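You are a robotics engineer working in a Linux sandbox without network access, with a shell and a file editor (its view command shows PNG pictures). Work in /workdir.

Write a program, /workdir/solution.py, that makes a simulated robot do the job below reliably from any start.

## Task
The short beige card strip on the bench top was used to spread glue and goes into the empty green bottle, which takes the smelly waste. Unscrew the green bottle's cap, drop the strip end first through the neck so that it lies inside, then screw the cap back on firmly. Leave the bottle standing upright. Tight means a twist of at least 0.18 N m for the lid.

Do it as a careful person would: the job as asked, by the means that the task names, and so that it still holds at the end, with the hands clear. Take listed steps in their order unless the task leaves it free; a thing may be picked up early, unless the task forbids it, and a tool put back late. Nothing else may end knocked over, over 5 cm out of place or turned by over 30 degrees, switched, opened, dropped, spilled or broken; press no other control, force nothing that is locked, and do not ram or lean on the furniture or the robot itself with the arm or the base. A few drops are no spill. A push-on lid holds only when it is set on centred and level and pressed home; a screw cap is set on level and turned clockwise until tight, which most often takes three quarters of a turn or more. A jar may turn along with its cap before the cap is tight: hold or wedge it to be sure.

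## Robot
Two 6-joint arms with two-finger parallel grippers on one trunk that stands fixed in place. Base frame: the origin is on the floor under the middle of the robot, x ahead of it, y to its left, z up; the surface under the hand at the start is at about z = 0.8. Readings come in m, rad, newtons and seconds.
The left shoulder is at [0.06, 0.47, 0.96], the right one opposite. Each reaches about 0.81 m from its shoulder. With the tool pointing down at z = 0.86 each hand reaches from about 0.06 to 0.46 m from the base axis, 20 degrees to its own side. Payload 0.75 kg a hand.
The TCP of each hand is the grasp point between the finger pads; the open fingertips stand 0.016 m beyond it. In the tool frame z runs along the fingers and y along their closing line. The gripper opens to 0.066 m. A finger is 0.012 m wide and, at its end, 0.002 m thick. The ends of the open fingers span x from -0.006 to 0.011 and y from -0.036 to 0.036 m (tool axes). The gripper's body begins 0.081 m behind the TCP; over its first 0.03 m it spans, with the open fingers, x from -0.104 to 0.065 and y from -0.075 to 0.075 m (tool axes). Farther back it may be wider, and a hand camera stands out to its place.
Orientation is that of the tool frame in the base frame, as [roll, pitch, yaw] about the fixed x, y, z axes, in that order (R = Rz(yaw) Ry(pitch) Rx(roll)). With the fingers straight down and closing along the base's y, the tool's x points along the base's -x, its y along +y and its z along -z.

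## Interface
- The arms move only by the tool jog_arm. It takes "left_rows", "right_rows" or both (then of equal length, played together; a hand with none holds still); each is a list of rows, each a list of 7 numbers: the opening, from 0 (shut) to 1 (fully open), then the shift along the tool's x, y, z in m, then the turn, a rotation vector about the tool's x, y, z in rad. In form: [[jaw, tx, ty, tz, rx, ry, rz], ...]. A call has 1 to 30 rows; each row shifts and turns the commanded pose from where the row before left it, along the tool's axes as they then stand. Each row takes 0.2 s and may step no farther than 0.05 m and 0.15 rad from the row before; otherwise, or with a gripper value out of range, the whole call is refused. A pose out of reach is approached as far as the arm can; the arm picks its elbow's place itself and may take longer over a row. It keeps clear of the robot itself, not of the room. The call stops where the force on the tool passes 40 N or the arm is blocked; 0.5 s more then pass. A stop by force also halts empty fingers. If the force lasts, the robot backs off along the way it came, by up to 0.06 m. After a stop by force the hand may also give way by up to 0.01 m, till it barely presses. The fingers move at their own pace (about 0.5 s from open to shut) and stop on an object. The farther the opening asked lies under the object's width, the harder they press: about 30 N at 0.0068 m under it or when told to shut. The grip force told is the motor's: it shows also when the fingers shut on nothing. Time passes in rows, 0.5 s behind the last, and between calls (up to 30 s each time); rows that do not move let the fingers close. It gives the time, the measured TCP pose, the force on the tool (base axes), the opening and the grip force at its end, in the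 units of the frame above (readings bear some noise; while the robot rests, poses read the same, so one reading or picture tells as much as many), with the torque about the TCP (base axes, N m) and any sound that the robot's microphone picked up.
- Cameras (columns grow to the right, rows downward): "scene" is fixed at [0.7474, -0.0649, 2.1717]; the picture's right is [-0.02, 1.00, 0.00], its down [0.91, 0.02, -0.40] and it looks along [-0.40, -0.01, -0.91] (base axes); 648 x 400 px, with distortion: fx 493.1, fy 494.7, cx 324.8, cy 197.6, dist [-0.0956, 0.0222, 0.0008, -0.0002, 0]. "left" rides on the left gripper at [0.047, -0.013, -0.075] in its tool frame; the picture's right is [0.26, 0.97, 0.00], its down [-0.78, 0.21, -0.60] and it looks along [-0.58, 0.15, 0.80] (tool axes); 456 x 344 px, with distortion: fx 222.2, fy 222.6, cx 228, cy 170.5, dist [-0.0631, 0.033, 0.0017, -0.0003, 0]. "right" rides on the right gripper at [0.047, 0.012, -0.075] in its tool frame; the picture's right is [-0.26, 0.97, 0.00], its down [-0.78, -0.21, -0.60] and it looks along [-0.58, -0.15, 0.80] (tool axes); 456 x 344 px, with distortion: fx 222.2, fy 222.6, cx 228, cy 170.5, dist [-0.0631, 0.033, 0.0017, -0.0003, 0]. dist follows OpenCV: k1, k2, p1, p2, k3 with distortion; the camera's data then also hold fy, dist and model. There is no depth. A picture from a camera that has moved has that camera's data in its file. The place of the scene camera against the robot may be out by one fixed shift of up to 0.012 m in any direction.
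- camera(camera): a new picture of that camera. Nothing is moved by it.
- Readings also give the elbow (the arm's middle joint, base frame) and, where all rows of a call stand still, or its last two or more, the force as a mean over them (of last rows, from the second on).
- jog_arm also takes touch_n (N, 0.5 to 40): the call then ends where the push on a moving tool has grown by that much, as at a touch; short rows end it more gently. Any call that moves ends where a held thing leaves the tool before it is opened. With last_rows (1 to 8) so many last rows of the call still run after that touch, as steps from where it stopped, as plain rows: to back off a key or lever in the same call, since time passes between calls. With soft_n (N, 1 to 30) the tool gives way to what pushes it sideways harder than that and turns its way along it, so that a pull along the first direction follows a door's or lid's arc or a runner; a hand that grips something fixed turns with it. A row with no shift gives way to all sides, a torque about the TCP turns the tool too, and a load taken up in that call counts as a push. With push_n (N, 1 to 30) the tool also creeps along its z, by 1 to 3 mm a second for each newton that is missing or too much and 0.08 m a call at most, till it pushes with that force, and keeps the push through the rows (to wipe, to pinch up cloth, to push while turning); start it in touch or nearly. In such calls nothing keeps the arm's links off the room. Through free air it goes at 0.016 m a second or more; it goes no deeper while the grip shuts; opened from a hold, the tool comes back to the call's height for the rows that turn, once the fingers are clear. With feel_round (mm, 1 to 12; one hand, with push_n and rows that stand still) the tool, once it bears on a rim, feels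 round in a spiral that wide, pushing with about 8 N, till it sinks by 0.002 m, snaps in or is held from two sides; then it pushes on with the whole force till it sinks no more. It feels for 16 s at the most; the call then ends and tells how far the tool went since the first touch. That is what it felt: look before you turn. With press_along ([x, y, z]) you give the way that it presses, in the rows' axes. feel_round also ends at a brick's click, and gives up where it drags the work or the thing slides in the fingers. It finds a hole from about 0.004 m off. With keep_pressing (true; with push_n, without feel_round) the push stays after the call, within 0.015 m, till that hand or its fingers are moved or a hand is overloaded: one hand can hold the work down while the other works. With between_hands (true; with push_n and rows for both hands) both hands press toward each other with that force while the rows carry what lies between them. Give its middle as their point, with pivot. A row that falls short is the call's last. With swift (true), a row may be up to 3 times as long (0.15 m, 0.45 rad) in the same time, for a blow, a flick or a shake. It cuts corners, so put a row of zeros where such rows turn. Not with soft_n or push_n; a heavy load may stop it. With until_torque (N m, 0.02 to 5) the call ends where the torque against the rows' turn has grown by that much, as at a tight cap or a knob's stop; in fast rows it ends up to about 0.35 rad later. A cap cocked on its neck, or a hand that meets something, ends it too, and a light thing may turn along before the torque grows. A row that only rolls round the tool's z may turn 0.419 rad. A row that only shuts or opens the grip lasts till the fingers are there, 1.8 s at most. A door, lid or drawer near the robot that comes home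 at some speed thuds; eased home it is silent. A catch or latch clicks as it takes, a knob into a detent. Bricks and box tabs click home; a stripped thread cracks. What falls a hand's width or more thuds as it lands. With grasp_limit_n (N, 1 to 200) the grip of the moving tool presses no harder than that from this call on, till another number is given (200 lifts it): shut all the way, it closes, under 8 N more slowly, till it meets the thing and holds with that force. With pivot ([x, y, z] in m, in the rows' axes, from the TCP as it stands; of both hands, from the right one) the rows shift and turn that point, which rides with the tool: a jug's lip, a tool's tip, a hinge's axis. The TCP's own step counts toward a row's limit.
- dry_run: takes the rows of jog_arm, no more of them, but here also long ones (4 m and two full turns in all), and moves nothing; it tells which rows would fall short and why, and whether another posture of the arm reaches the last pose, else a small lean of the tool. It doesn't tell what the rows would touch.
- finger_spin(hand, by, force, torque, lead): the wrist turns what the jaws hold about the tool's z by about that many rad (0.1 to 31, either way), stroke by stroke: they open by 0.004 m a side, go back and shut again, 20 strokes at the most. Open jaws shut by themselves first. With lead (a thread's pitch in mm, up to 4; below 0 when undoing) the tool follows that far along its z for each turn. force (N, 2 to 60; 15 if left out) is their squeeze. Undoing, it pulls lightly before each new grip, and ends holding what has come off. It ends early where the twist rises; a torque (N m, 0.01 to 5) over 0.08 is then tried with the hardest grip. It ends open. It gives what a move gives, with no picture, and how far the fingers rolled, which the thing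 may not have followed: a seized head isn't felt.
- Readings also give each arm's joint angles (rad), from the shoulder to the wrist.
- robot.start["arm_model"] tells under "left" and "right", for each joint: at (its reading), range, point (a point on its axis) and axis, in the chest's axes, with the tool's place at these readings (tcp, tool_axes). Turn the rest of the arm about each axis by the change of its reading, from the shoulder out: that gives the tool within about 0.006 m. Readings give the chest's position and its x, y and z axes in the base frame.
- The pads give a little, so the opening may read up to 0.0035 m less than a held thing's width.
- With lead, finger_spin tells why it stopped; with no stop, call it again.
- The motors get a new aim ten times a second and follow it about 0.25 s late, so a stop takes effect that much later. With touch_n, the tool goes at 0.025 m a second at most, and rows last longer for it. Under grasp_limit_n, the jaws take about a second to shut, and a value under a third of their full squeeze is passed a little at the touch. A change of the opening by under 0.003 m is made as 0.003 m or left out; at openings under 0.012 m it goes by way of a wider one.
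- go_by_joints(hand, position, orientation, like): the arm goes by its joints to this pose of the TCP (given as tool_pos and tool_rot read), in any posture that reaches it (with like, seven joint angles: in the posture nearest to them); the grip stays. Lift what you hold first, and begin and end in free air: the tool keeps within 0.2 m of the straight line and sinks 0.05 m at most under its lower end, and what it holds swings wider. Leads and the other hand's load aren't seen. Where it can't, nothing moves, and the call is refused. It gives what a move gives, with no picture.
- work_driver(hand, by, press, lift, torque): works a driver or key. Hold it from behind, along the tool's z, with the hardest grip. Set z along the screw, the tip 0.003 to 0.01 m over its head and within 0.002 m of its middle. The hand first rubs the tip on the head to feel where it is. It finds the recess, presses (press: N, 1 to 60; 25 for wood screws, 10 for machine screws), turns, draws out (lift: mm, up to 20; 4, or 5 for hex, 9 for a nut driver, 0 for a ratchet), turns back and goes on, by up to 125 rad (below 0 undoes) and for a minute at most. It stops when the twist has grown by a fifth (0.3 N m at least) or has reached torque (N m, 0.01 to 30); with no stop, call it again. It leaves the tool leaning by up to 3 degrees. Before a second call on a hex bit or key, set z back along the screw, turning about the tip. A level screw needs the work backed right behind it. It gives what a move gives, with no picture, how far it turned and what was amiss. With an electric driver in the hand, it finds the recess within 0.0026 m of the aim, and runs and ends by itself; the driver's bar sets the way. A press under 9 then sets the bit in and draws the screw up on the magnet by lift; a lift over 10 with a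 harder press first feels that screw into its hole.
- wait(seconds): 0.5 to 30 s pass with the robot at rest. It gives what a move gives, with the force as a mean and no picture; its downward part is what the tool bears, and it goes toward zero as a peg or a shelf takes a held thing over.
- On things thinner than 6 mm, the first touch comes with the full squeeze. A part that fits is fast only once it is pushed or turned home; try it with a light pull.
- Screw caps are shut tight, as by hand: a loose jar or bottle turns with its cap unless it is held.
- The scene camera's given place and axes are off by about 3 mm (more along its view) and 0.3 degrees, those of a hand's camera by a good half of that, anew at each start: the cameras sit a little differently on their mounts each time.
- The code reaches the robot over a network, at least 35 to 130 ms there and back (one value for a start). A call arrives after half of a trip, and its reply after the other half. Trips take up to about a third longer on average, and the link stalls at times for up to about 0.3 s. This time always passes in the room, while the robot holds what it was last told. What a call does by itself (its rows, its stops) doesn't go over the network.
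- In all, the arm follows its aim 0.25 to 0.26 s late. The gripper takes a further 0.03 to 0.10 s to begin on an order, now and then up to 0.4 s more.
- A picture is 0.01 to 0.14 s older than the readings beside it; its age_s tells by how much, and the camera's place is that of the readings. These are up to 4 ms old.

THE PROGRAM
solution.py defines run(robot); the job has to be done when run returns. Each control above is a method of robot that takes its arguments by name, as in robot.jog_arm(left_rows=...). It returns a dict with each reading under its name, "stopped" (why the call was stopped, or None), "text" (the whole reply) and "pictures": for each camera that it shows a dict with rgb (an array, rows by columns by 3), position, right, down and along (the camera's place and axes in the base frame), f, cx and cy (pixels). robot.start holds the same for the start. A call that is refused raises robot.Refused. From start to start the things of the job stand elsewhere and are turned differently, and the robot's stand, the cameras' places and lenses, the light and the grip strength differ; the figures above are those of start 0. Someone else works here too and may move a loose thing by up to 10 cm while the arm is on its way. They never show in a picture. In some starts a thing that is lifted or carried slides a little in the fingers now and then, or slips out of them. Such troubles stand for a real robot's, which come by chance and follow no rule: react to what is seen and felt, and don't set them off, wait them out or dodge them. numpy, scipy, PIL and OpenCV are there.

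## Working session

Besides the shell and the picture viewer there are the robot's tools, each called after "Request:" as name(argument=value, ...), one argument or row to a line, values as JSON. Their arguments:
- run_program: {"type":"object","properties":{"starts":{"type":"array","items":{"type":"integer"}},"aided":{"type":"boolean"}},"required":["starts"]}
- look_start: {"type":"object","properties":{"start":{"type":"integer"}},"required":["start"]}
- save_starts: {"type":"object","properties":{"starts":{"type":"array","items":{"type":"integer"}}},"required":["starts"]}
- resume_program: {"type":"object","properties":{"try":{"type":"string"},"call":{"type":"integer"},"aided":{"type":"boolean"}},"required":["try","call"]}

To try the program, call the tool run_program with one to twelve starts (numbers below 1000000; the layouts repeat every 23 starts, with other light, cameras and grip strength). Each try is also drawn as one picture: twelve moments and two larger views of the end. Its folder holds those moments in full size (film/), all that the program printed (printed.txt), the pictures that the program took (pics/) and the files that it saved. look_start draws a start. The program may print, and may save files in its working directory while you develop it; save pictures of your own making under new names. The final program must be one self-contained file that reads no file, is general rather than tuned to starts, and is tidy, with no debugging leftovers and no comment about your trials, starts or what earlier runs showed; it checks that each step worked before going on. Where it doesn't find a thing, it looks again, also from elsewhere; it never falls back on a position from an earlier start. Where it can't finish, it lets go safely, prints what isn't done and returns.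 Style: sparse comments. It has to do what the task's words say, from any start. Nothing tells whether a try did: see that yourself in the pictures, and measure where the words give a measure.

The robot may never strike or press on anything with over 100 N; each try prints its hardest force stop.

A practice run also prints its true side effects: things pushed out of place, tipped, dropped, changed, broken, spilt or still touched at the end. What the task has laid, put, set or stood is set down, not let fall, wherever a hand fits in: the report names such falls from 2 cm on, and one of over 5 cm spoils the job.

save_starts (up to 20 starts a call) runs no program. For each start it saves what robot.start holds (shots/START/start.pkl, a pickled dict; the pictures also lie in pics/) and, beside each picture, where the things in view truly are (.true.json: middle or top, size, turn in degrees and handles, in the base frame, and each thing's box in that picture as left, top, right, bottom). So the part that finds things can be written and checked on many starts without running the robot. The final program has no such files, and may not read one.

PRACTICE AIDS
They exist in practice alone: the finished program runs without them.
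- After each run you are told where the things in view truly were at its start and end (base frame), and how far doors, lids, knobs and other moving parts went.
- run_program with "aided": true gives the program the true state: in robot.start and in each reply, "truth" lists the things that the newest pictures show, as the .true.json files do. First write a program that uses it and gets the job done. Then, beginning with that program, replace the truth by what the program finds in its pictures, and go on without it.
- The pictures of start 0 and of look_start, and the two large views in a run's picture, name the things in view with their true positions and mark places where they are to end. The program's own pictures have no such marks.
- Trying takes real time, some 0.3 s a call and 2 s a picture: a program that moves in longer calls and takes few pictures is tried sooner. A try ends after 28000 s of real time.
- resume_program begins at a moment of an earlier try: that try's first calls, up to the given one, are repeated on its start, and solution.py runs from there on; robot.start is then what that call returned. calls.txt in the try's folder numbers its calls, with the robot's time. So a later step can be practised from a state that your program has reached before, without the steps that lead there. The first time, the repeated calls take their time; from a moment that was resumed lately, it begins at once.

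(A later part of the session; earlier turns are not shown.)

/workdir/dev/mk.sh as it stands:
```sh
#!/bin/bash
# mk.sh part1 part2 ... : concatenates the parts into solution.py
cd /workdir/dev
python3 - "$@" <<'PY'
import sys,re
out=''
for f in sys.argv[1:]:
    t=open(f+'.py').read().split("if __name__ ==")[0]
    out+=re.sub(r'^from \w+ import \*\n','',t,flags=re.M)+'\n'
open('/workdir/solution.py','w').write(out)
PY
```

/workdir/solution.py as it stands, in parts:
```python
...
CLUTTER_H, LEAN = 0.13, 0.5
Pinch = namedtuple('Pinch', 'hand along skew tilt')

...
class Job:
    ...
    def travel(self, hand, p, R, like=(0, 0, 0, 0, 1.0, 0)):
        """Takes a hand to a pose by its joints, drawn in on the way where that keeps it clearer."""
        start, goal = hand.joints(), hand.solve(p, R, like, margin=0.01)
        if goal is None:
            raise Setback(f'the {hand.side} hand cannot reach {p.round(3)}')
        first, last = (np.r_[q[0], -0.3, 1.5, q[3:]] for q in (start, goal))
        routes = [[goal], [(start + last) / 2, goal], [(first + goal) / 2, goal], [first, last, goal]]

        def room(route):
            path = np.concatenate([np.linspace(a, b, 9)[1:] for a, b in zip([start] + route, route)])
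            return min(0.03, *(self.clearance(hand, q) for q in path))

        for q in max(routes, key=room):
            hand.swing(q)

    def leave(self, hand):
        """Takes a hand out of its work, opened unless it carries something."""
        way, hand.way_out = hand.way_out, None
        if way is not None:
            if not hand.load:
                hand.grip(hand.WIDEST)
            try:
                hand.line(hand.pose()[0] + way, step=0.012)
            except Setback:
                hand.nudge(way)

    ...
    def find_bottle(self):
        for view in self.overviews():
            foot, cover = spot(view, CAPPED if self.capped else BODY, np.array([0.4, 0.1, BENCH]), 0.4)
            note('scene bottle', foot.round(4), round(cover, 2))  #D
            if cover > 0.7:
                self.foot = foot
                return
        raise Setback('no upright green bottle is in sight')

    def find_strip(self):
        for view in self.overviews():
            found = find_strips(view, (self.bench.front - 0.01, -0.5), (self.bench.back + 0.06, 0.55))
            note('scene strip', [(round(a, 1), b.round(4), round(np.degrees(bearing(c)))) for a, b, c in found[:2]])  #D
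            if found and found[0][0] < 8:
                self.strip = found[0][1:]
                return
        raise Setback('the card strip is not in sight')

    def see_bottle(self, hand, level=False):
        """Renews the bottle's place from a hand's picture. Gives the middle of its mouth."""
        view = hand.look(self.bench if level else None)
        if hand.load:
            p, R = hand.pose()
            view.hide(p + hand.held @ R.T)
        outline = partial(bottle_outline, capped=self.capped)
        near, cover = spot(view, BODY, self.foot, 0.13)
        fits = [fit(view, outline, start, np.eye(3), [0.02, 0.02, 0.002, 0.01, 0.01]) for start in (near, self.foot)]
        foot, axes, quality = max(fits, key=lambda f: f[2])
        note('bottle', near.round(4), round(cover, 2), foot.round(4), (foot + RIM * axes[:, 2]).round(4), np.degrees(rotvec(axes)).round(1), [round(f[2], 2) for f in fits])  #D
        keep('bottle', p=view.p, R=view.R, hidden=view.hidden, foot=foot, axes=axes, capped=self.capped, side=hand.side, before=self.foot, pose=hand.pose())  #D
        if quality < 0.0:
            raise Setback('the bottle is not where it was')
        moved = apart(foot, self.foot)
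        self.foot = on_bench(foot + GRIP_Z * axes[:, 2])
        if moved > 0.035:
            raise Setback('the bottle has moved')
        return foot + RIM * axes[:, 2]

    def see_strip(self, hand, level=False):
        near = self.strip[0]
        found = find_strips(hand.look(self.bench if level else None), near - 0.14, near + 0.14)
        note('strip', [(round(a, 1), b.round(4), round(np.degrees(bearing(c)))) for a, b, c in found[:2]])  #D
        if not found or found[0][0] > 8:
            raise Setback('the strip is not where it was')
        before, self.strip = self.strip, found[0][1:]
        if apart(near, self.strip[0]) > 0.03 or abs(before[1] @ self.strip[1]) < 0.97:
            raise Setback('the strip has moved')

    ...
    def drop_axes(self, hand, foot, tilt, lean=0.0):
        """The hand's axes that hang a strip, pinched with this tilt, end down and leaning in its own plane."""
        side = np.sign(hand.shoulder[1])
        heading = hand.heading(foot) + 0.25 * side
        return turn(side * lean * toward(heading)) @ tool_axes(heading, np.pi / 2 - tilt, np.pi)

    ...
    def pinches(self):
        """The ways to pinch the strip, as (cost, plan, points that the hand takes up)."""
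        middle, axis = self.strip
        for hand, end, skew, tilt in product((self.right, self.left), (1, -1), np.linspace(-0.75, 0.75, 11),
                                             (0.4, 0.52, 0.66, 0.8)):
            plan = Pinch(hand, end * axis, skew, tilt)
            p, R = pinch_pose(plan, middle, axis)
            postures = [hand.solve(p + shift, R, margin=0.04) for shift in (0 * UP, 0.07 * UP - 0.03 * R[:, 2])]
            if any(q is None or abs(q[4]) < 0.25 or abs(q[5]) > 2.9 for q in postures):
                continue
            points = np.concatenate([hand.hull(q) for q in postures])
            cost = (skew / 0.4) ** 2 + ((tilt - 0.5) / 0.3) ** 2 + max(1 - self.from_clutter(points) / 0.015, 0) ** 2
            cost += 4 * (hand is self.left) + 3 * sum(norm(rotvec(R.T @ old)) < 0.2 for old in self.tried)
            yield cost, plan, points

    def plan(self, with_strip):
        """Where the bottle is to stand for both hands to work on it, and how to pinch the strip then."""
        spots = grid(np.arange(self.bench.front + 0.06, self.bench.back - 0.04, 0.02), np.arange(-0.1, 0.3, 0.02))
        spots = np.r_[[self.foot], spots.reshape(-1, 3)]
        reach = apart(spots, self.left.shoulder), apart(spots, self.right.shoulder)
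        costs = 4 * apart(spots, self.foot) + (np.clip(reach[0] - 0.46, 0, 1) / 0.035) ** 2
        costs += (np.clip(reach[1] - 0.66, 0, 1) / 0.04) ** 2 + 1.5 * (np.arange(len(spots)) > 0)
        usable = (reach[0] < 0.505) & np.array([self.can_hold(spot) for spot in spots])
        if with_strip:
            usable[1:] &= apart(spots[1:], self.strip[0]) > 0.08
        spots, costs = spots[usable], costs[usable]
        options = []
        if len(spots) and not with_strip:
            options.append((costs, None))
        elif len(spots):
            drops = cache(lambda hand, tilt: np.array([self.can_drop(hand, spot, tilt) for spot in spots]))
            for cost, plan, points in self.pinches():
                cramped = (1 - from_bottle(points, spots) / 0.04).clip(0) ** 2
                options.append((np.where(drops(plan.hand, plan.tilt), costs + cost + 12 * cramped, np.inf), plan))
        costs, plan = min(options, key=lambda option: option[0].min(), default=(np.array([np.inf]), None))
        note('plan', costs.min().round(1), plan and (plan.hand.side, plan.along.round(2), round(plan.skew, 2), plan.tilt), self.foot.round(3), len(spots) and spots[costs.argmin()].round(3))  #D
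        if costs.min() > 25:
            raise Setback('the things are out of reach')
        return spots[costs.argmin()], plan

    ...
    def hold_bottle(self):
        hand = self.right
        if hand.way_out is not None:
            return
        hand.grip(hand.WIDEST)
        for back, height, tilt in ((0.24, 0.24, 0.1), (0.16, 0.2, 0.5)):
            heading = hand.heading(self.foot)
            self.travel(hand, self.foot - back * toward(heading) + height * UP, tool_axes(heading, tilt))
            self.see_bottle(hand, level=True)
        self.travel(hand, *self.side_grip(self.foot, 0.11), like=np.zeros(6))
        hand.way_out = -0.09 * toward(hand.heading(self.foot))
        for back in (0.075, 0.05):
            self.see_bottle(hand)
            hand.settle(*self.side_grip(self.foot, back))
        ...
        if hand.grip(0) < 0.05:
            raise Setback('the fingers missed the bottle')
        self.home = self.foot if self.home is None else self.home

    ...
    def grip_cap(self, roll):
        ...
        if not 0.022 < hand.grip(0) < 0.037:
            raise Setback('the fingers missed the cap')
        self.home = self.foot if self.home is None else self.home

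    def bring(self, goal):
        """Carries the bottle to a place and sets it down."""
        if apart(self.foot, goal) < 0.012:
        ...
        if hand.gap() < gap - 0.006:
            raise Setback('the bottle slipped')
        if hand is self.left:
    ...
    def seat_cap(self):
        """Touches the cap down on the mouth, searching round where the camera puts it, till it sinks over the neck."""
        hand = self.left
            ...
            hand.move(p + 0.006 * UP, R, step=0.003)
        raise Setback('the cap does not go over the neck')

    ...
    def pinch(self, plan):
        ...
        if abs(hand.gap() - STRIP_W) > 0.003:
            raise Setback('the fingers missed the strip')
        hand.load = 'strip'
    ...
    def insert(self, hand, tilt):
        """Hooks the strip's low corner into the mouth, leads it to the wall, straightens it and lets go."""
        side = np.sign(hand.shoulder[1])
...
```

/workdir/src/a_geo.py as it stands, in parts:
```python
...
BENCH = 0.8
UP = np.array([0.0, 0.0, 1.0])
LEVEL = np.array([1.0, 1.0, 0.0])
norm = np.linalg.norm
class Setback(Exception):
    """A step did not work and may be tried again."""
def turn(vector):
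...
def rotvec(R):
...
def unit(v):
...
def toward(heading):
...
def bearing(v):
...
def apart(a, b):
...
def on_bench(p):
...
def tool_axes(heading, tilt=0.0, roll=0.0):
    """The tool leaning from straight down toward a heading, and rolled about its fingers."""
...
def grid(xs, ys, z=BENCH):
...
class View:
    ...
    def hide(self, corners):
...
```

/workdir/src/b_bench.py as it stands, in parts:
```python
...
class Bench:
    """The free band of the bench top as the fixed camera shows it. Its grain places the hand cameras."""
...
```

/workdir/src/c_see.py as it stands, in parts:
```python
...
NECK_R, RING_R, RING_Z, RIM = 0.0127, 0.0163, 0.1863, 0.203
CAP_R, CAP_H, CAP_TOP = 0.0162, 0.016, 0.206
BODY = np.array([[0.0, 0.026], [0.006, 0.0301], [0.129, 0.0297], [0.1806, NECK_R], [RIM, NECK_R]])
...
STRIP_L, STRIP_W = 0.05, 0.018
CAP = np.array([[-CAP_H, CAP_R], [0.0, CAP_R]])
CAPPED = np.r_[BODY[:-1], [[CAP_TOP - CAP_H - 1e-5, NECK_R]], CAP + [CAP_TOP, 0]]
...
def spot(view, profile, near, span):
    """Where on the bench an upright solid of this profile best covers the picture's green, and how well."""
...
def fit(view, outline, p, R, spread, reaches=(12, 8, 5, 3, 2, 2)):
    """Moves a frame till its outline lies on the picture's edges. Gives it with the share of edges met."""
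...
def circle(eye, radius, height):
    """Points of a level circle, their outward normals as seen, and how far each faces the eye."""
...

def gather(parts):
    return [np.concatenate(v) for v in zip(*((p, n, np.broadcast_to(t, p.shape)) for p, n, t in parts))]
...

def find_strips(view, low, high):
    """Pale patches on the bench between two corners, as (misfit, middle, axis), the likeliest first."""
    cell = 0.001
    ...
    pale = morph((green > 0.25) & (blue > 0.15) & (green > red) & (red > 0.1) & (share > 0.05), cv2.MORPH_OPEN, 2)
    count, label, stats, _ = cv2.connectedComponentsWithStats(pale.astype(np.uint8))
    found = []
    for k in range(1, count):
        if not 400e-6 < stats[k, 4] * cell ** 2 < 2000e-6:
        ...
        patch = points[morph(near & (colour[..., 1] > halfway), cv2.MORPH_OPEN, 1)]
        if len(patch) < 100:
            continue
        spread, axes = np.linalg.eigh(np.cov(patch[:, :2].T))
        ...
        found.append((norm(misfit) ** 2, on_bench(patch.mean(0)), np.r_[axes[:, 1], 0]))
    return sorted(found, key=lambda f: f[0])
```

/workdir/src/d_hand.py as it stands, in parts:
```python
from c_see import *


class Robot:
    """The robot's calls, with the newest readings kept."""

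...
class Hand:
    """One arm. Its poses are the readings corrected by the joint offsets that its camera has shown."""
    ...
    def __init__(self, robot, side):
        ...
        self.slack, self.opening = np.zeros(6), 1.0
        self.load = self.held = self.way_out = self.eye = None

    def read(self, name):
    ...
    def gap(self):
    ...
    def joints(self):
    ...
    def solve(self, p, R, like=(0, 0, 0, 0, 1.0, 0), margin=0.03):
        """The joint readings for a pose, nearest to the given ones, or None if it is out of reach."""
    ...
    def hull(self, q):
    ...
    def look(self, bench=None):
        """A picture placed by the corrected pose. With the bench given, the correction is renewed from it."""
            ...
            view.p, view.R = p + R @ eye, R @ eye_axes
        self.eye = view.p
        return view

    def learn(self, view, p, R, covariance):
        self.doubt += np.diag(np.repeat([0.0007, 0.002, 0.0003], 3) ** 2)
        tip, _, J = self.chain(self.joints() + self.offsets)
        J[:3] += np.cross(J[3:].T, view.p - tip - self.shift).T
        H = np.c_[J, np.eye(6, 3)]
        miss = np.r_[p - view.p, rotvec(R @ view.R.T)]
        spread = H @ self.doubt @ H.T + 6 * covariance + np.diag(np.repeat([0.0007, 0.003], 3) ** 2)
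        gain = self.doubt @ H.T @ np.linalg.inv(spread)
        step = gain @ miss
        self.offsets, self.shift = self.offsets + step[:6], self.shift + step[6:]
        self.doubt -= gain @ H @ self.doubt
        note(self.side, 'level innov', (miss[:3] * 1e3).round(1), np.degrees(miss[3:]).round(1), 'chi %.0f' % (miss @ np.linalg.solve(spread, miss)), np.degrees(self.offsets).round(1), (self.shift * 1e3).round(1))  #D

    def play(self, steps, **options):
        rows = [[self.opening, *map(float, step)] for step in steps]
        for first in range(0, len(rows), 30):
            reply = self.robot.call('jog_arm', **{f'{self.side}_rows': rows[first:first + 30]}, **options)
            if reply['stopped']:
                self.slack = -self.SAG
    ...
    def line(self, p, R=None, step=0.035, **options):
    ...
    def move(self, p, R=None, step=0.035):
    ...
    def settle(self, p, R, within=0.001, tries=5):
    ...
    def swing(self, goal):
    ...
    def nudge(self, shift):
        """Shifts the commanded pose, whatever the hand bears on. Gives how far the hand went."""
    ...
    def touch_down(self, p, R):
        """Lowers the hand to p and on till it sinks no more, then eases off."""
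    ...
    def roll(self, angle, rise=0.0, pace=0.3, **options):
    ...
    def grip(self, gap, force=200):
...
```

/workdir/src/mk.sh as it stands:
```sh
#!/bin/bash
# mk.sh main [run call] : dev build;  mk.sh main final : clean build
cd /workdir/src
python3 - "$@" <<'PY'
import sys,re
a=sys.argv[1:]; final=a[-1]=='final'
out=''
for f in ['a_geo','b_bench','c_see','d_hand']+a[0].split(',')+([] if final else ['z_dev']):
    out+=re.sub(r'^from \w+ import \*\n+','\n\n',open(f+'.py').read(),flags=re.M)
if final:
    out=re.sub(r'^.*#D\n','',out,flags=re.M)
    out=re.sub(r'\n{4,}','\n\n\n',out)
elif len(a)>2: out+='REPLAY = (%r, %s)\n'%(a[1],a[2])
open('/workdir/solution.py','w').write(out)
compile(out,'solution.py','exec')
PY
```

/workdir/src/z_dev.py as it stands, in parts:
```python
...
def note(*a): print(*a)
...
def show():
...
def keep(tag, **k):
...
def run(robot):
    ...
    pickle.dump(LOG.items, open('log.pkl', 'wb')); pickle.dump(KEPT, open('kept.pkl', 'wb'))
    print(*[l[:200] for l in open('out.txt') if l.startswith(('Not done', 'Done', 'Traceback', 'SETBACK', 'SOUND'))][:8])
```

```bash
cd /workdir/src; cp e_job.py e_job_old.py; python3 - <<'E'
s=open('c_see.py').read()
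s=s.replace("""    count, label, stats, _ = cv2.connectedComponentsWithStats(pale.astype(np.uint8))
""","""    count, label, stats, _ = cv2.connectedComponentsWithStats(pale.astype(np.uint8))
    outside = np.pad(colour[1:-1, 1:-1].max(2) < 3, 1, constant_values=True)
""").replace("""        if len(patch) < 100:
""","""        if len(patch) < 100 or outside[near].any():
""").replace('''def gather(parts):''','''def rims(profile):
    return np.concatenate([circle(UP, radius, height)[0] for height, radius in profile])


def gather(parts):''').replace('''def find_strips(view, low, high):
    """Pale patches on the bench between two corners, as (misfit, middle, axis), the likeliest first."""''','''def strip_in(view, low, high):
    """The middle and axis of the pale patch between two corners of the bench that is shaped like the strip, or None."""''').replace('''    return sorted(found, key=lambda f: f[0])
''','''    note('strip', [(round(a, 1), b.round(4), round(np.degrees(bearing(c)))) for a, b, c in sorted(found, key=lambda f: f[0])[:2]])  #D
    misfit, *place = min(found, key=lambda f: f[0], default=[np.inf])
    return place if misfit < 4 else None
''')
open('c_see.py','w').write(s)

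s=open('d_hand.py').read()
s=s.replace('''from c_see import *

''','''from c_see import *

Load = namedtuple('Load', 'name width tilt outline corners tip p R spread')

''')
s=s.replace("self.load = self.held = self.way_out = self.eye = None","self.load = self.tip = self.axis = self.eye = self.way_out = None")
s=s.replace('''        self.eye = view.p
        return view
''','''        self.eye = view.p
        if self.load:
            self.see_load(view)
        return view

    def holds(self):
        return bool(self.load) and abs(self.gap() - self.load.width) < 0.003

    def see_load(self, view):
        """Renews the tip and axis of the held thing, in the hand's frame, and hides it in the view."""
        load, (p, R) = self.load, self.pose()
        if not self.holds():
            raise Setback(f'the {load.name} slipped out of the fingers')
        origin, axes, quality = fit(view, load.outline, p + R @ load.p, R @ load.R, load.spread, (8, 5, 3, 2, 2))
        note('held', load.name, (load.R.T @ (R.T @ (origin - p) - load.p) * 1e3).round(1), np.degrees(rotvec((R @ load.R).T @ axes)).round(1), round(quality, 2))  #D
        keep('load', p=view.p, R=view.R, hidden=view.hidden, pose=(p, R), name=load.name, uv=view.dbg['uv'], good=view.dbg['good'])  #D
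        if quality < 0.45:
            raise Setback(f'the {load.name} sits badly in the fingers')
        self.tip, self.axis = R.T @ (origin + axes @ load.tip - p), R.T @ axes[:, 2]
        view.hide(origin + load.corners @ axes.T)
''')
open('d_hand.py','w').write(s)
E
cat > e_job.py <<'E'
from d_hand import *

TIP = np.array([0.0075, 0, 0.016])
GRIP_Z, GRIP_TILT, CAP_GRIP, STROKE, LIFT, LEAN = 0.095, 1.42, 0.003, 2.8, 0.014, 0.5
CLUTTER_H, TORQUE, TRIES = 0.13, 0.3, 6
HELD_CAP = Load('cap', 0.031, 0.0, cap_outline, rims(CAP), -CAP_H * UP, CAP_GRIP * UP, np.diag([1, -1, -1]),
                [0.004, 0.001, 0.004, 0.01, 0.1])
Pinch = namedtuple('Pinch', 'hand along skew tilt')


def held_strip(plan):
    free, axes = 0.04 - 0.009 * np.tan(abs(plan.skew)), turn([0, plan.tilt - np.pi / 2, 0])
    corners = np.array(list(product((-0.001, 0.001), (-STRIP_W / 2, STRIP_W / 2), (free - STRIP_L, free))))
    return Load('strip', STRIP_W, plan.tilt, partial(strip_outline, free=free), corners, free * UP,
                TIP - 0.001 * axes[:, 0], axes, [0.001, 0.001, 0.003, 0.02, 0.1])


def pinch_pose(plan, middle, axis):
    axis = axis * np.sign(axis @ plan.along)
    R = tool_axes(bearing(axis) + plan.skew, plan.tilt)
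    return middle - (0.015 - 0.009 * np.tan(abs(plan.skew))) * axis - R @ TIP, R


def from_bottle(points, foot):
    outside = apart(points, foot[..., None, :]) - np.interp(points[:, 2] - BENCH, *CAPPED.T)
    above = points[:, 2] - BENCH - CAP_TOP
    return (np.hypot(outside.clip(0), above.clip(0)) + np.maximum(outside, above).clip(None, 0)).min(-1)


class Job:
    def __init__(self, robot):
        self.robot = Robot(robot)
        self.left, self.right = Hand(self.robot, 'left'), Hand(self.robot, 'right')
        self.bench = self.foot = self.home = self.strip = self.cap = None
        self.capped, self.tight, self.tried = True, True, []

    # Moving about

    def from_clutter(self, points):
        return np.maximum(self.bench.back - 0.01 - points[:, 0], points[:, 2] - BENCH - CLUTTER_H).min()

    def clearance(self, hand, q):
        points = hand.hull(q)
        room = points[:, 2].min() - BENCH
        if self.foot is not None:
            room = min(room, from_bottle(points, self.foot), self.from_clutter(points))
        return room

    def travel(self, hand, p, R, like=(0, 0, 0, 0, 1.0, 0)):
        """Takes a hand to a pose by its joints, drawn in on the way where that keeps it clearer."""
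        start, goal = hand.joints(), hand.solve(p, R, like, margin=0.01)
        if goal is None:
            raise Setback(f'the {hand.side} hand cannot reach {p.round(3)}')
        first, last = (np.r_[q[0], -0.3, 1.5, q[3:]] for q in (start, goal))
        routes = [[goal], [(start + last) / 2, goal], [(first + goal) / 2, goal], [first, last, goal]]

        def room(route):
            path = np.concatenate([np.linspace(a, b, 9)[1:] for a, b in zip([start] + route, route)])
            return min(0.03, *(self.clearance(hand, q) for q in path))

        note('  room', np.round([room(r) for r in routes], 3))  #D
        for q in max(routes, key=room):
            hand.swing(q)

    def leave(self, hand):
        """Takes a hand out of its work, opened unless it carries something."""
        way, hand.way_out = hand.way_out, None
        if not hand.holds():
            hand.load = None
        if way is not None:
            if not hand.load:
                hand.grip(hand.WIDEST)
            try:
                hand.line(hand.pose()[0] + way, step=0.012)
            except Setback:
                hand.nudge(way)

    def free_spot(self, hand):
        middle, sign = (self.bench.front + self.bench.back) / 2, np.sign(hand.shoulder[1])
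        spots = grid([middle - 0.02], sign * np.arange(0.34, 0.49, 0.02))[0]
        others = [p for p in (self.foot, self.cap, self.strip and self.strip[0]) if p is not None]
        return max(spots, key=lambda p: min(0.2, *(apart(p, other) for other in others)))

    def put_down(self, hand):
        load, place = hand.load, self.free_spot(hand)
        R = tool_axes(0, load.tilt)
        p = place - R @ (load.p + load.R @ load.tip)
        self.travel(hand, p + 0.08 * UP, R)
        hand.way_out = 0.08 * UP
        hand.move(p + 0.012 * UP, R, step=0.015)
        hand.touch_down(p, R)
        if load is HELD_CAP:
            self.cap = place
        hand.load = None
        self.leave(hand)

    def rest(self, hand):
        self.leave(hand)
        if hand.load:
            self.put_down(hand)
        place = np.array([0.27, 0.45 * np.sign(hand.shoulder[1]), 1.13])
        if norm(hand.pose()[0] - place) > 0.03:
            self.travel(hand, place, tool_axes(0))

    def clear_hands(self):
        self.rest(self.left)
        self.rest(self.right)

    # Finding things

    def overviews(self):
        """Views of the whole bench: the fixed camera's, then those of the hands."""
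        self.clear_hands()
        view = self.robot.view('scene')
        self.bench = self.bench or Bench(view)
        yield view
        for hand in (self.left, self.right):
            for heading in -np.sign(hand.shoulder[1]) * np.array([0.3, 0.8, 1.2]):
                self.travel(hand, on_bench(hand.shoulder) + 0.36 * toward(heading) + 0.3 * UP, tool_axes(heading))
                yield hand.look(self.bench)
            self.rest(hand)

    def find_bottle(self):
        for view in self.overviews():
            foot, cover = spot(view, CAPPED if self.capped else BODY, np.array([0.4, 0.1, BENCH]), 0.4)
            note('scene bottle', foot.round(4), round(cover, 2))  #D
            if cover > 0.7:
                self.foot = foot
                return
        raise Setback('no upright green bottle is in sight')

    def strip_on_bench(self, view):
        return strip_in(view, (self.bench.front - 0.02, -0.55), (self.bench.back + 0.07, 0.55))

    def find_strip(self):
        for view in self.overviews():
            self.strip = self.strip_on_bench(view)
            if self.strip:
                return
        raise Setback('the card strip is not in sight')

    def find_cap(self):
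        for view in self.overviews():
            view.hide(self.foot + rims(BODY + [0, 0.012]))
            place, cover = spot(view, CAP, np.array([0.4, 0.1, BENCH]), 0.45)
            note('scene cap', place.round(4), round(cover, 2))  #D
            if cover > 0.7:
                self.cap = place
                return
        raise Setback('the cap is not in sight')

    def see_bottle(self, hand, level=False):
        """Renews the bottle's place from a hand's picture. Gives the middle of its mouth."""
        view = hand.look(self.bench if level else None)
        outline = partial(bottle_outline, capped=self.capped)
        near, cover = spot(view, BODY, self.foot, 0.13)
        fits = [fit(view, outline, start, np.eye(3), [0.02, 0.02, 0.002, 0.01, 0.01]) for start in (near, self.foot)]
        foot, axes, quality = max(fits, key=lambda f: f[2])
        note('bottle', near.round(4), round(cover, 2), foot.round(4), (foot + RIM * axes[:, 2]).round(4), np.degrees(rotvec(axes)).round(1), np.round([f[2] for f in fits], 2), hasattr(view, 'dbg') and len(view.dbg['uv']))  #D
        keep('bottle', p=view.p, R=view.R, hidden=view.hidden, foot=foot, axes=axes, capped=self.capped, side=hand.side, before=self.foot, pose=hand.pose())  #D
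        if quality < 0.5:
            raise Setback('the bottle is not where it was')
        moved = apart(foot, self.foot)
        self.foot = on_bench(foot + GRIP_Z * axes[:, 2])
        if moved > 0.035:
            raise Setback('the bottle has moved')
        return foot + RIM * axes[:, 2]

    def see_strip(self, hand, level=False):
        middle, axis = self.strip
        found = strip_in(hand.look(self.bench if level else None), middle - 0.08, middle + 0.08)
        if not found or apart(found[0], middle) > 0.03 or abs(found[1] @ axis) < 0.97:
            raise Setback('the strip is not where it was')
        self.strip = found

    def see_cap(self, level=False):
        view = self.left.look(self.bench if level else None)
        view.hide(self.foot + rims(BODY + [0, 0.005]))
        near, cover = spot(view, CAP, self.cap, 0.04)
        top, _, quality = fit(view, cap_outline, near + CAP_H * UP, np.eye(3), [0.02, 0.02, 0.002, 0.01, 0.01])
        note('loose cap', near.round(4), round(cover, 2), top.round(4), round(quality, 2))  #D
        keep('cap', p=view.p, R=view.R, hidden=view.hidden, top=top)  #D
        self.cap = on_bench(top) if quality > 0.5 else None
        if self.cap is None:
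            raise Setback('the cap is not where it was')

    # Planning

    def side_grip(self, foot, back=0.0):
        heading = self.right.heading(foot)
        return foot + GRIP_Z * UP - back * toward(heading), tool_axes(heading, GRIP_TILT)

    def can_hold(self, foot):
        return self.right.solve(*self.side_grip(foot, -0.005), margin=0.04) is not None

    def drop_axes(self, hand, foot, tilt, lean=0.0):
        """The hand's axes that hang a strip, pinched with this tilt, end down and leaning in its own plane."""
        side = np.sign(hand.shoulder[1])
        heading = hand.heading(foot) + 0.25 * side
        return turn(side * lean * toward(heading)) @ tool_axes(heading, np.pi / 2 - tilt, np.pi)

    def can_drop(self, hand, foot, tilt):
        axes = (self.drop_axes(hand, foot, tilt, lean) for lean in (0, LEAN))
        return all(hand.solve(foot + (RIM + 0.06) * UP - R @ TIP, R) is not None for R in axes)

    def pinches(self):
        """The ways to pinch the strip, as (cost, plan, points that the hand takes up)."""
        middle, axis = self.strip
        for hand, end, skew, tilt in product((self.right, self.left), (1, -1), np.linspace(-0.75, 0.75, 11),
                                             (0.4, 0.52, 0.66, 0.8)):
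            plan = Pinch(hand, end * axis, skew, tilt)
            p, R = pinch_pose(plan, middle, axis)
            postures = [hand.solve(p + shift, R, margin=0.04) for shift in (0 * UP, 0.07 * UP - 0.03 * R[:, 2])]
            if any(q is None or abs(q[4]) < 0.25 or abs(q[5]) > 2.9 for q in postures):
                continue
            points = np.concatenate([hand.hull(q) for q in postures])
            cost = (skew / 0.4) ** 2 + ((tilt - 0.5) / 0.3) ** 2 + max(1 - self.from_clutter(points) / 0.015, 0) ** 2
            cost += 4 * (hand is self.left) + 3 * sum(norm(rotvec(R.T @ old)) < 0.2 for old in self.tried)
            yield cost, plan, points

    def plan(self, with_strip):
        """Where the bottle is to stand for both hands to work on it, and how to pinch the strip then."""
        spots = grid(np.arange(self.bench.front + 0.06, self.bench.back - 0.04, 0.02), np.arange(-0.1, 0.3, 0.02))
        spots = np.r_[[self.foot], spots.reshape(-1, 3)]
        reach = apart(spots, self.left.shoulder), apart(spots, self.right.shoulder)
        costs = 4 * apart(spots, self.foot) + (np.clip(reach[0] - 0.46, 0, 1) / 0.035) ** 2
        costs += (np.clip(reach[1] - 0.66, 0, 1) / 0.04) ** 2 + 1.5 * (np.arange(len(spots)) > 0)
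        usable = (reach[0] < 0.505) & np.array([self.can_hold(spot) for spot in spots])
        for other in (self.cap, self.strip and self.strip[0]):
            if other is not None:
                usable[1:] &= apart(spots[1:], other) > 0.08
        spots, costs = spots[usable], costs[usable]
        options = []
        if len(spots) and not with_strip:
            options.append((costs, None))
        elif len(spots):
            drops = cache(lambda hand, tilt: np.array([self.can_drop(hand, spot, tilt) for spot in spots]))
            for cost, plan, points in self.pinches():
                cramped = (1 - from_bottle(points, spots) / 0.04).clip(0) ** 2
                options.append((np.where(drops(plan.hand, plan.tilt), costs + cost + 12 * cramped, np.inf), plan))
        costs, plan = min(options, key=lambda option: option[0].min(), default=(np.array([np.inf]), None))
        note('plan', costs.min().round(1), plan and (plan.hand.side, plan.along.round(2), round(plan.skew, 2), plan.tilt), self.foot.round(3), len(spots) and spots[costs.argmin()].round(3))  #D
        if costs.min() > 25:
            raise Setback('the things are out of reach')
        return spots[costs.argmin()], plan

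    # The bottle

    def reach_bottle(self):
        hand = self.right
        hand.grip(hand.WIDEST)
        for back, height, tilt in ((0.24, 0.24, 0.1), (0.16, 0.2, 0.5)):
            heading = hand.heading(self.foot)
            self.travel(hand, self.foot - back * toward(heading) + height * UP, tool_axes(heading, tilt))
            self.see_bottle(hand, level=True)
        self.travel(hand, *self.side_grip(self.foot, 0.11), like=np.zeros(6))
        hand.way_out = -0.09 * toward(hand.heading(self.foot))
        for back in (0.075, 0.05, 0.027):
            self.see_bottle(hand)
            hand.settle(*self.side_grip(self.foot, back), within=0.0015)
        self.see_bottle(hand)
        hand.move(*self.side_grip(self.foot, -0.003), step=0.008)

    def hold_bottle(self):
        if self.right.way_out is None:
            self.reach_bottle()
        if self.right.grip(0) < 0.05:
            raise Setback('the fingers missed the bottle')
        self.home = self.foot if self.home is None else self.home

    def over_mouth(self, roll):
        """Brings the left hand, or the cap in it, over the bottle's mouth. Gives the mouth and the hand's axes."""
        hand = self.left
        heading = hand.heading(self.foot)
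        R = tool_axes(heading, 0, roll)
        self.leave(hand)
        self.travel(hand, self.foot + 0.275 * UP, tool_axes(heading))
        self.see_bottle(hand, level=True)
        self.travel(hand, self.foot + 0.26 * UP, R)
        hand.way_out = 0.06 * UP
        mouth = self.see_bottle(hand, level=True)
        hand.settle(mouth + (0.012 * UP - R @ hand.tip if hand.load else 0.03 * UP), R)
        return self.see_bottle(hand), R

    def grip_cap(self, roll):
        hand = self.left
        hand.grip(0.05)
        mouth, R = self.over_mouth(roll)
        hand.settle(mouth + (CAP_TOP - RIM + CAP_GRIP) * UP, R)
        if not 0.022 < hand.grip(0) < 0.037:
            raise Setback('the fingers missed the top of the bottle')
        self.home = self.foot if self.home is None else self.home

    def bring(self, goal):
        """Carries the bottle to a place and sets it down."""
        if apart(self.foot, goal) < 0.012:
            return
        if self.can_hold(self.foot) and self.can_hold(goal):
            hand = self.right
            self.rest(self.left)
            self.hold_bottle()
            swivel = turn((hand.heading(goal) - hand.heading(self.foot)) * UP)
        else:
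            hand, swivel = self.left, np.eye(3)
            self.rest(self.right)
            self.grip_cap(0)
        gap, (p, R) = hand.gap(), hand.pose()
        end, self.foot = goal + swivel @ (p - self.foot), goal
        try:
            hand.move(p + LIFT * UP, R, step=0.004)
            hand.settle(p + LIFT * UP, R, within=0.002, tries=2)
            hand.move(end + LIFT * UP, swivel @ R, step=0.01)
        finally:
            now, axes = hand.pose()
            hand.way_out = axes @ R.T @ hand.way_out
            if hand.gap() > gap - 0.006:
                hand.touch_down(now * LEVEL + p[2] * UP, axes)
        if hand.gap() < gap - 0.006:
            raise Setback('the bottle slipped')
        hand.grip(hand.WIDEST)
        if hand is self.left:
            self.rest(hand)

    # The cap

    def take_cap_off(self):
        hand = self.left
        self.hold_bottle()
        self.grip_cap(STROKE)
        self.tight = False
        stopped = hand.roll(-STROKE - hand.joints()[5], rise=0.003)
        if stopped:
            raise Setback(stopped)
        (p, R), low = hand.pose(), self.right.pose()[0]
        hand.move(p + 0.018 * UP, R, step=0.003)
        note('lift', hand.pose()[0] - p, self.right.pose()[0] - low, hand.gap())  #D
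        if (hand.pose()[0] - p - self.right.pose()[0] + low)[2] < 0.011 or hand.gap() < 0.025:
            raise Setback('the cap is still on')
        self.capped, hand.load = False, HELD_CAP
        hand.look()

    def fetch_cap(self):
        hand, R = self.left, tool_axes(0)
        hand.grip(0.055)
        self.travel(hand, self.cap + 0.15 * UP, R)
        hand.way_out = 0.08 * UP
        self.see_cap(level=True)
        hand.settle(self.cap + 0.045 * UP, R, within=0.002)
        self.see_cap()
        hand.settle(self.cap + (CAP_H + CAP_GRIP) * UP, R)
        hand.grip(0)
        hand.load, self.cap = HELD_CAP, None
        hand.move(hand.pose()[0] + 0.015 * UP, step=0.005)
        hand.look()

    def seat_cap(self):
        """Touches the cap down on the mouth, searching round where the camera puts it, till it sinks over the neck."""
        hand = self.left
        mouth, upright = self.over_mouth(-STROKE)
        offsets = grid(*[np.arange(-0.004, 0.0041, 0.00025)] * 2, 0).reshape(-1, 3)
        chance = (1 + (norm(offsets, axis=1) / 0.0015) ** 2) ** -3
        near = np.exp(-(apart(offsets[:, None], offsets) / 0.0012) ** 2)
        target = mouth
        for _ in range(15):
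            R = turn(np.cross(upright @ hand.axis, UP)) @ upright
            aim = target + offsets[(near @ chance).argmax()] - R @ hand.tip
            hand.move(aim + 0.007 * UP, R, step=0.004)
            hand.settle(aim + 0.002 * UP, R, within=0.0005, tries=3)
            for depth, least in ((0.0025, 0.0013), (0.005, 0.003), (0.0085, 0.0055)):
                hand.move(aim - depth * UP, R, step=0.002)
                mouth, (p, axes) = self.see_bottle(hand), hand.pose()
                brim = p + axes @ hand.tip + NECK_R * norm(np.cross(axes @ hand.axis, UP)) * UP
                sight = (mouth - hand.eye) / (mouth - hand.eye)[2]
                miss = brim - mouth - sight * (brim - mouth)[2]
                note('PECK', depth, (offsets[(near @ chance).argmax()] * 1e3).round(1), ((brim - mouth) * 1e3).round(1), (miss * 1e3).round(1), round((target[2] - brim[2]) * 1e3, 1), show())  #D
                if target[2] - brim[2] < least:
                    break
            else:
                self.capped, hand.load = True, None
                return mouth
            chance *= 1 - 0.9 / (1 + (apart(offsets, miss) / 0.001) ** 6)
            target = brim - miss
            target[2] = max(target[2], mouth[2] - 0.002)
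            hand.move(p * LEVEL + (aim[2] + 0.005) * UP, step=0.003)
        raise Setback('the cap does not go over the neck')

    def tighten(self, mouth):
        hand, turned = self.left, 0.0
        for _ in range(3):
            hand.grip(0.042)
            hand.roll(-STROKE - hand.joints()[5])
            hand.settle(mouth + 0.009 * UP, tool_axes(hand.heading(mouth), 0, -STROKE))
            if abs(hand.grip(0) - HELD_CAP.width) > 0.003:
                raise Setback('the fingers missed the cap')
            hand.move(hand.pose()[0] - 0.002 * UP)
            hand.look()  #D
            begin = hand.joints()[5]
            stopped = hand.roll(STROKE - begin, rise=-0.004, pace=0.2, until_torque=TORQUE)
            turned += hand.joints()[5] - begin
            hand.look(); note('TURNED', np.degrees(turned).round(), hand.read('torque'), self.right.read('torque'), show())  #D
            if stopped:
                break
        if 'torque' not in (stopped or '') or turned < 3.5:
            raise Setback(f'the cap is not tight after {np.degrees(turned):.0f} degrees')

    # The strip

    def pinch(self, plan):
        hand = plan.hand
        heading = hand.heading(self.strip[0])
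        hand.grip(0.04)
        self.travel(hand, self.strip[0] - 0.17 * toward(heading) + 0.25 * UP, tool_axes(heading, 0.1))
        self.see_strip(hand, level=True)
        p, R = pinch_pose(plan, *self.strip)
        self.tried.append(R)
        self.travel(hand, p + 0.07 * UP - 0.03 * R[:, 2], R)
        hand.way_out = 0.08 * UP
        self.see_strip(hand, level=True)
        p, R = pinch_pose(plan, *self.strip)
        hand.settle(p + 0.02 * UP - 0.02 * R[:, 2], R, within=0.002)
        self.see_strip(hand)
        p, R = pinch_pose(plan, *self.strip)
        hand.settle(p + 0.012 * UP, R)
        hand.touch_down(p, R)
        for _ in range(4):
            if hand.grip(0, 6) < STRIP_W + 0.0008:
                break
            hand.nudge(0.002 * UP)
        hand.load = held_strip(plan)
        if not hand.holds():
            raise Setback('the fingers missed the strip')
        hand.move(hand.pose()[0] + 0.02 * UP, step=0.005)
        self.leave(hand)
        hand.look()
        self.tried.pop()

    def insert(self, hand):
        """Hooks the strip's low corner into the mouth, leads it to the wall, straightens it and lets go."""
        side, tilt = np.sign(hand.shoulder[1]), hand.load.tilt
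        ahead = unit(self.drop_axes(hand, self.foot, tilt)[:, 2] * LEVEL)
        across = side * np.cross(ahead, UP)

        def pose(aside, height, lean=LEAN, back=0.0):
            R = self.drop_axes(hand, self.foot, tilt, lean)
            corner = hand.tip + [0, side * STRIP_W / 2, 0]
            return mouth + aside * across + height * UP - back * ahead - R @ corner, R

        mouth = self.foot + RIM * UP
        self.travel(hand, *pose(0.004, 0.03, back=0.11))
        mouth = self.see_bottle(hand, level=True)
        hand.way_out = 0.06 * UP - 0.02 * ahead
        hand.settle(*pose(0.004, 0.015, back=0.07), within=0.002)
        mouth = self.see_bottle(hand)
        hand.move(*pose(0.004, 0.018))
        hand.settle(*pose(0.004, 0.005))
        try: f = self.foot; self.see_bottle(hand); self.foot = f  #D
        except Setback as s: note('hover', s)  #D
        for way in ((0.004, -0.004), (0.011, -0.005), (0.012, -0.007, LEAN / 2), (0.012, -0.012, 0), (0.009, -0.02, 0)):
            hand.move(*pose(*way), step=0.003)
            p, R = hand.pose(); c = p + R @ (hand.tip + [0, side * STRIP_W / 2, 0]) - mouth; note('CORNER', way, np.round(np.array([c @ across, c[2], c @ ahead]) * 1e3, 1))  #D
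            if way[0] == 0.011: hand.look()  #D
        hand.look()
        hand.grip(0.04)
        self.leave(hand)

    # The steps of the job

    def survey(self):
        self.find_bottle()
        self.find_strip()

    def unscrew(self):
        if self.capped:
            self.find_strip()
            self.bring(self.plan(True)[0])
            self.take_cap_off()
        self.clear_hands()

    def drop_strip(self):
        self.find_strip()
        place, plan = self.plan(True)
        self.bring(place)
        self.leave(self.right)
        if plan.hand is self.left:
            self.rest(self.right)
        self.pinch(plan)
        self.insert(plan.hand)
        self.strip = self.strip_on_bench(next(self.overviews()))
        if self.strip:
            raise Setback('the strip fell beside the bottle')

    def screw_on(self):
        if not self.capped and self.cap is None:
            self.find_cap()
        self.bring(self.plan(False)[0])
        if self.capped:
            self.take_cap_off()
        else:
            self.hold_bottle()
            self.fetch_cap()
        self.tighten(self.seat_cap())
        self.tight = True
        self.leave(self.left)

    def put_back(self):
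        self.bring(self.home)
        self.find_bottle()
        if apart(self.foot, self.home) > 0.04:
            raise Setback('the bottle is not in its place')

    def attempt(self, step):
        """Runs a step, and after a setback lets go, looks afresh and runs it again. Tells whether it worked."""
        for count in range(TRIES):
            note('=====', step.__name__, count)  #D
            try:
                if count:
                    self.find_bottle()
                step()
                return True
            except Setback as setback:
                print(f'Setback in {step.__name__}: {setback}')
        return False


def run(robot):
    job = Job(robot)
    inside = job.attempt(job.survey) and job.attempt(job.unscrew) and job.attempt(job.drop_strip)
    closed = job.tight or job.attempt(job.screw_on)
    standing = job.home is None or job.attempt(job.put_back)
    clear = job.attempt(job.clear_hands)
    undone = [text for done, text in (
        (inside, 'the strip is not known to be in the bottle'), (closed, 'the cap is not on tight'),
        (standing, 'the bottle is not known to stand in its place'), (clear, 'the hands are not clear')) if not done]
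    print('Not done: ' + '; '.join(undone) if undone else 'Done: the strip is in the bottle and the cap is on tight.')
E
sed -i "s/('Not done', 'Done', 'Traceback', 'SETBACK', 'SOUND'))\]\[:8\]/('Not done', 'Done', 'Traceback', 'SETBACK', 'Setback', 'SOUND', 'TURNED'))][:14]/" z_dev.py
./mk.sh e_job
```

```text
(no output)
```

Request:
run_program(
  starts=[20,12],
  aided=true,
)

```text
start 20: the program ran to its end; ended at 311 s after 169 calls; force stops 0; side effects: none; picture: runs/026_start20/film.png
truly, at the start (base frame, m): thinner bottle middle [0.471, 0.146, 0.901], turned -148.0 degrees; card strip middle [0.502, -0.016, 0.801], turned -27.0 degrees; lid middle [0.471, 0.146, 0.998], turned -148.0 degrees; lasting margin middle [0.571, -0.348, 0.9], its own corners [[0.64, -0.32, 0.887], [0.522, -0.319, 0.914], [0.522, -0.372, 0.914], [0.64, -0.387, 0.887]], 44% lying open
truly, at the end (base frame, m): thinner bottle middle [0.471, 0.147, 0.901], turned -147.0 degrees; lid middle [0.471, 0.147, 0.999], turned -95.0 degrees; lasting margin middle [0.571, -0.348, 0.9], its own corners [[0.64, -0.32, 0.887], [0.522, -0.319, 0.914], [0.522, -0.372, 0.914], [0.64, -0.387, 0.887]], 44% lying open; bench stove knob middle [0.55, 0.358, 0.858], turned to 0.0 degrees (shut 0.0, open 150.0)
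truly, parts that move: bench stove knob turns from 0 (shut) to 150 (open) degrees: 0 at the start, 0 to 0 on the way, 0 at the end
SOUND heard: thud
 TURNED 276.0 [-0.08  0.   -0.4 ] [0.36 0.01 0.26] tle [0.34, 0.122, 0.902] -139 1 lid [0.34, 0.123, 0.999] -87 1
 Done: the strip is in the bottle and the cap is on tight.

start 12: the program ran to its end; ended at 375 s after 214 calls; force stops 0; side effects: none; picture: runs/026_start12/film.png
truly, at the start (base frame, m): thinner bottle middle [0.416, 0.278, 0.901], turned -65.0 degrees; card strip middle [0.345, -0.037, 0.801], turned 88.0 degrees; lid middle [0.416, 0.278, 0.998], turned -65.0 degrees; lasting margin middle [0.571, -0.348, 0.9], its own corners [[0.64, -0.32, 0.887], [0.522, -0.319, 0.914], [0.522, -0.372, 0.914], [0.64, -0.387, 0.887]], 44% lying open; bench stove knob middle [0.55, 0.358, 0.858], turned to 0.0 degrees (shut 0.0, open 150.0)
truly, at the end (base frame, m): thinner bottle middle [0.416, 0.277, 0.901], turned -66.0 degrees; lid middle [0.416, 0.277, 0.998], turned -21.0 degrees; lasting margin middle [0.571, -0.348, 0.9], its own corners [[0.64, -0.32, 0.887], [0.522, -0.319, 0.914], [0.522, -0.372, 0.914], [0.64, -0.387, 0.887]], 44% lying open; bench stove knob middle [0.55, 0.358, 0.858], turned to 0.0 degrees (shut 0.0, open 150.0)
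truly, parts that move: bench stove knob turns from 0 (shut) to 150 (open) degrees: 0 at the start, 0 to 0 on the way, 0 at the end; pincer handle turns from 0 (shut) to 42 (open) degrees: 10 at the start, 10 to 10 on the way, 10 at the end
Setback in drop_strip: the strip is not where it was
 SOUND heard: thud
 TURNED 289.0 [-0.34 -0.19 -0.43] [0.14 0.14 0.34] tle [0.349, 0.161, 0.903] -66 1 lid [0.348, 0.162, 1.0] -21 1
 Done: the strip is in the bottle and the cap is on tight.
```

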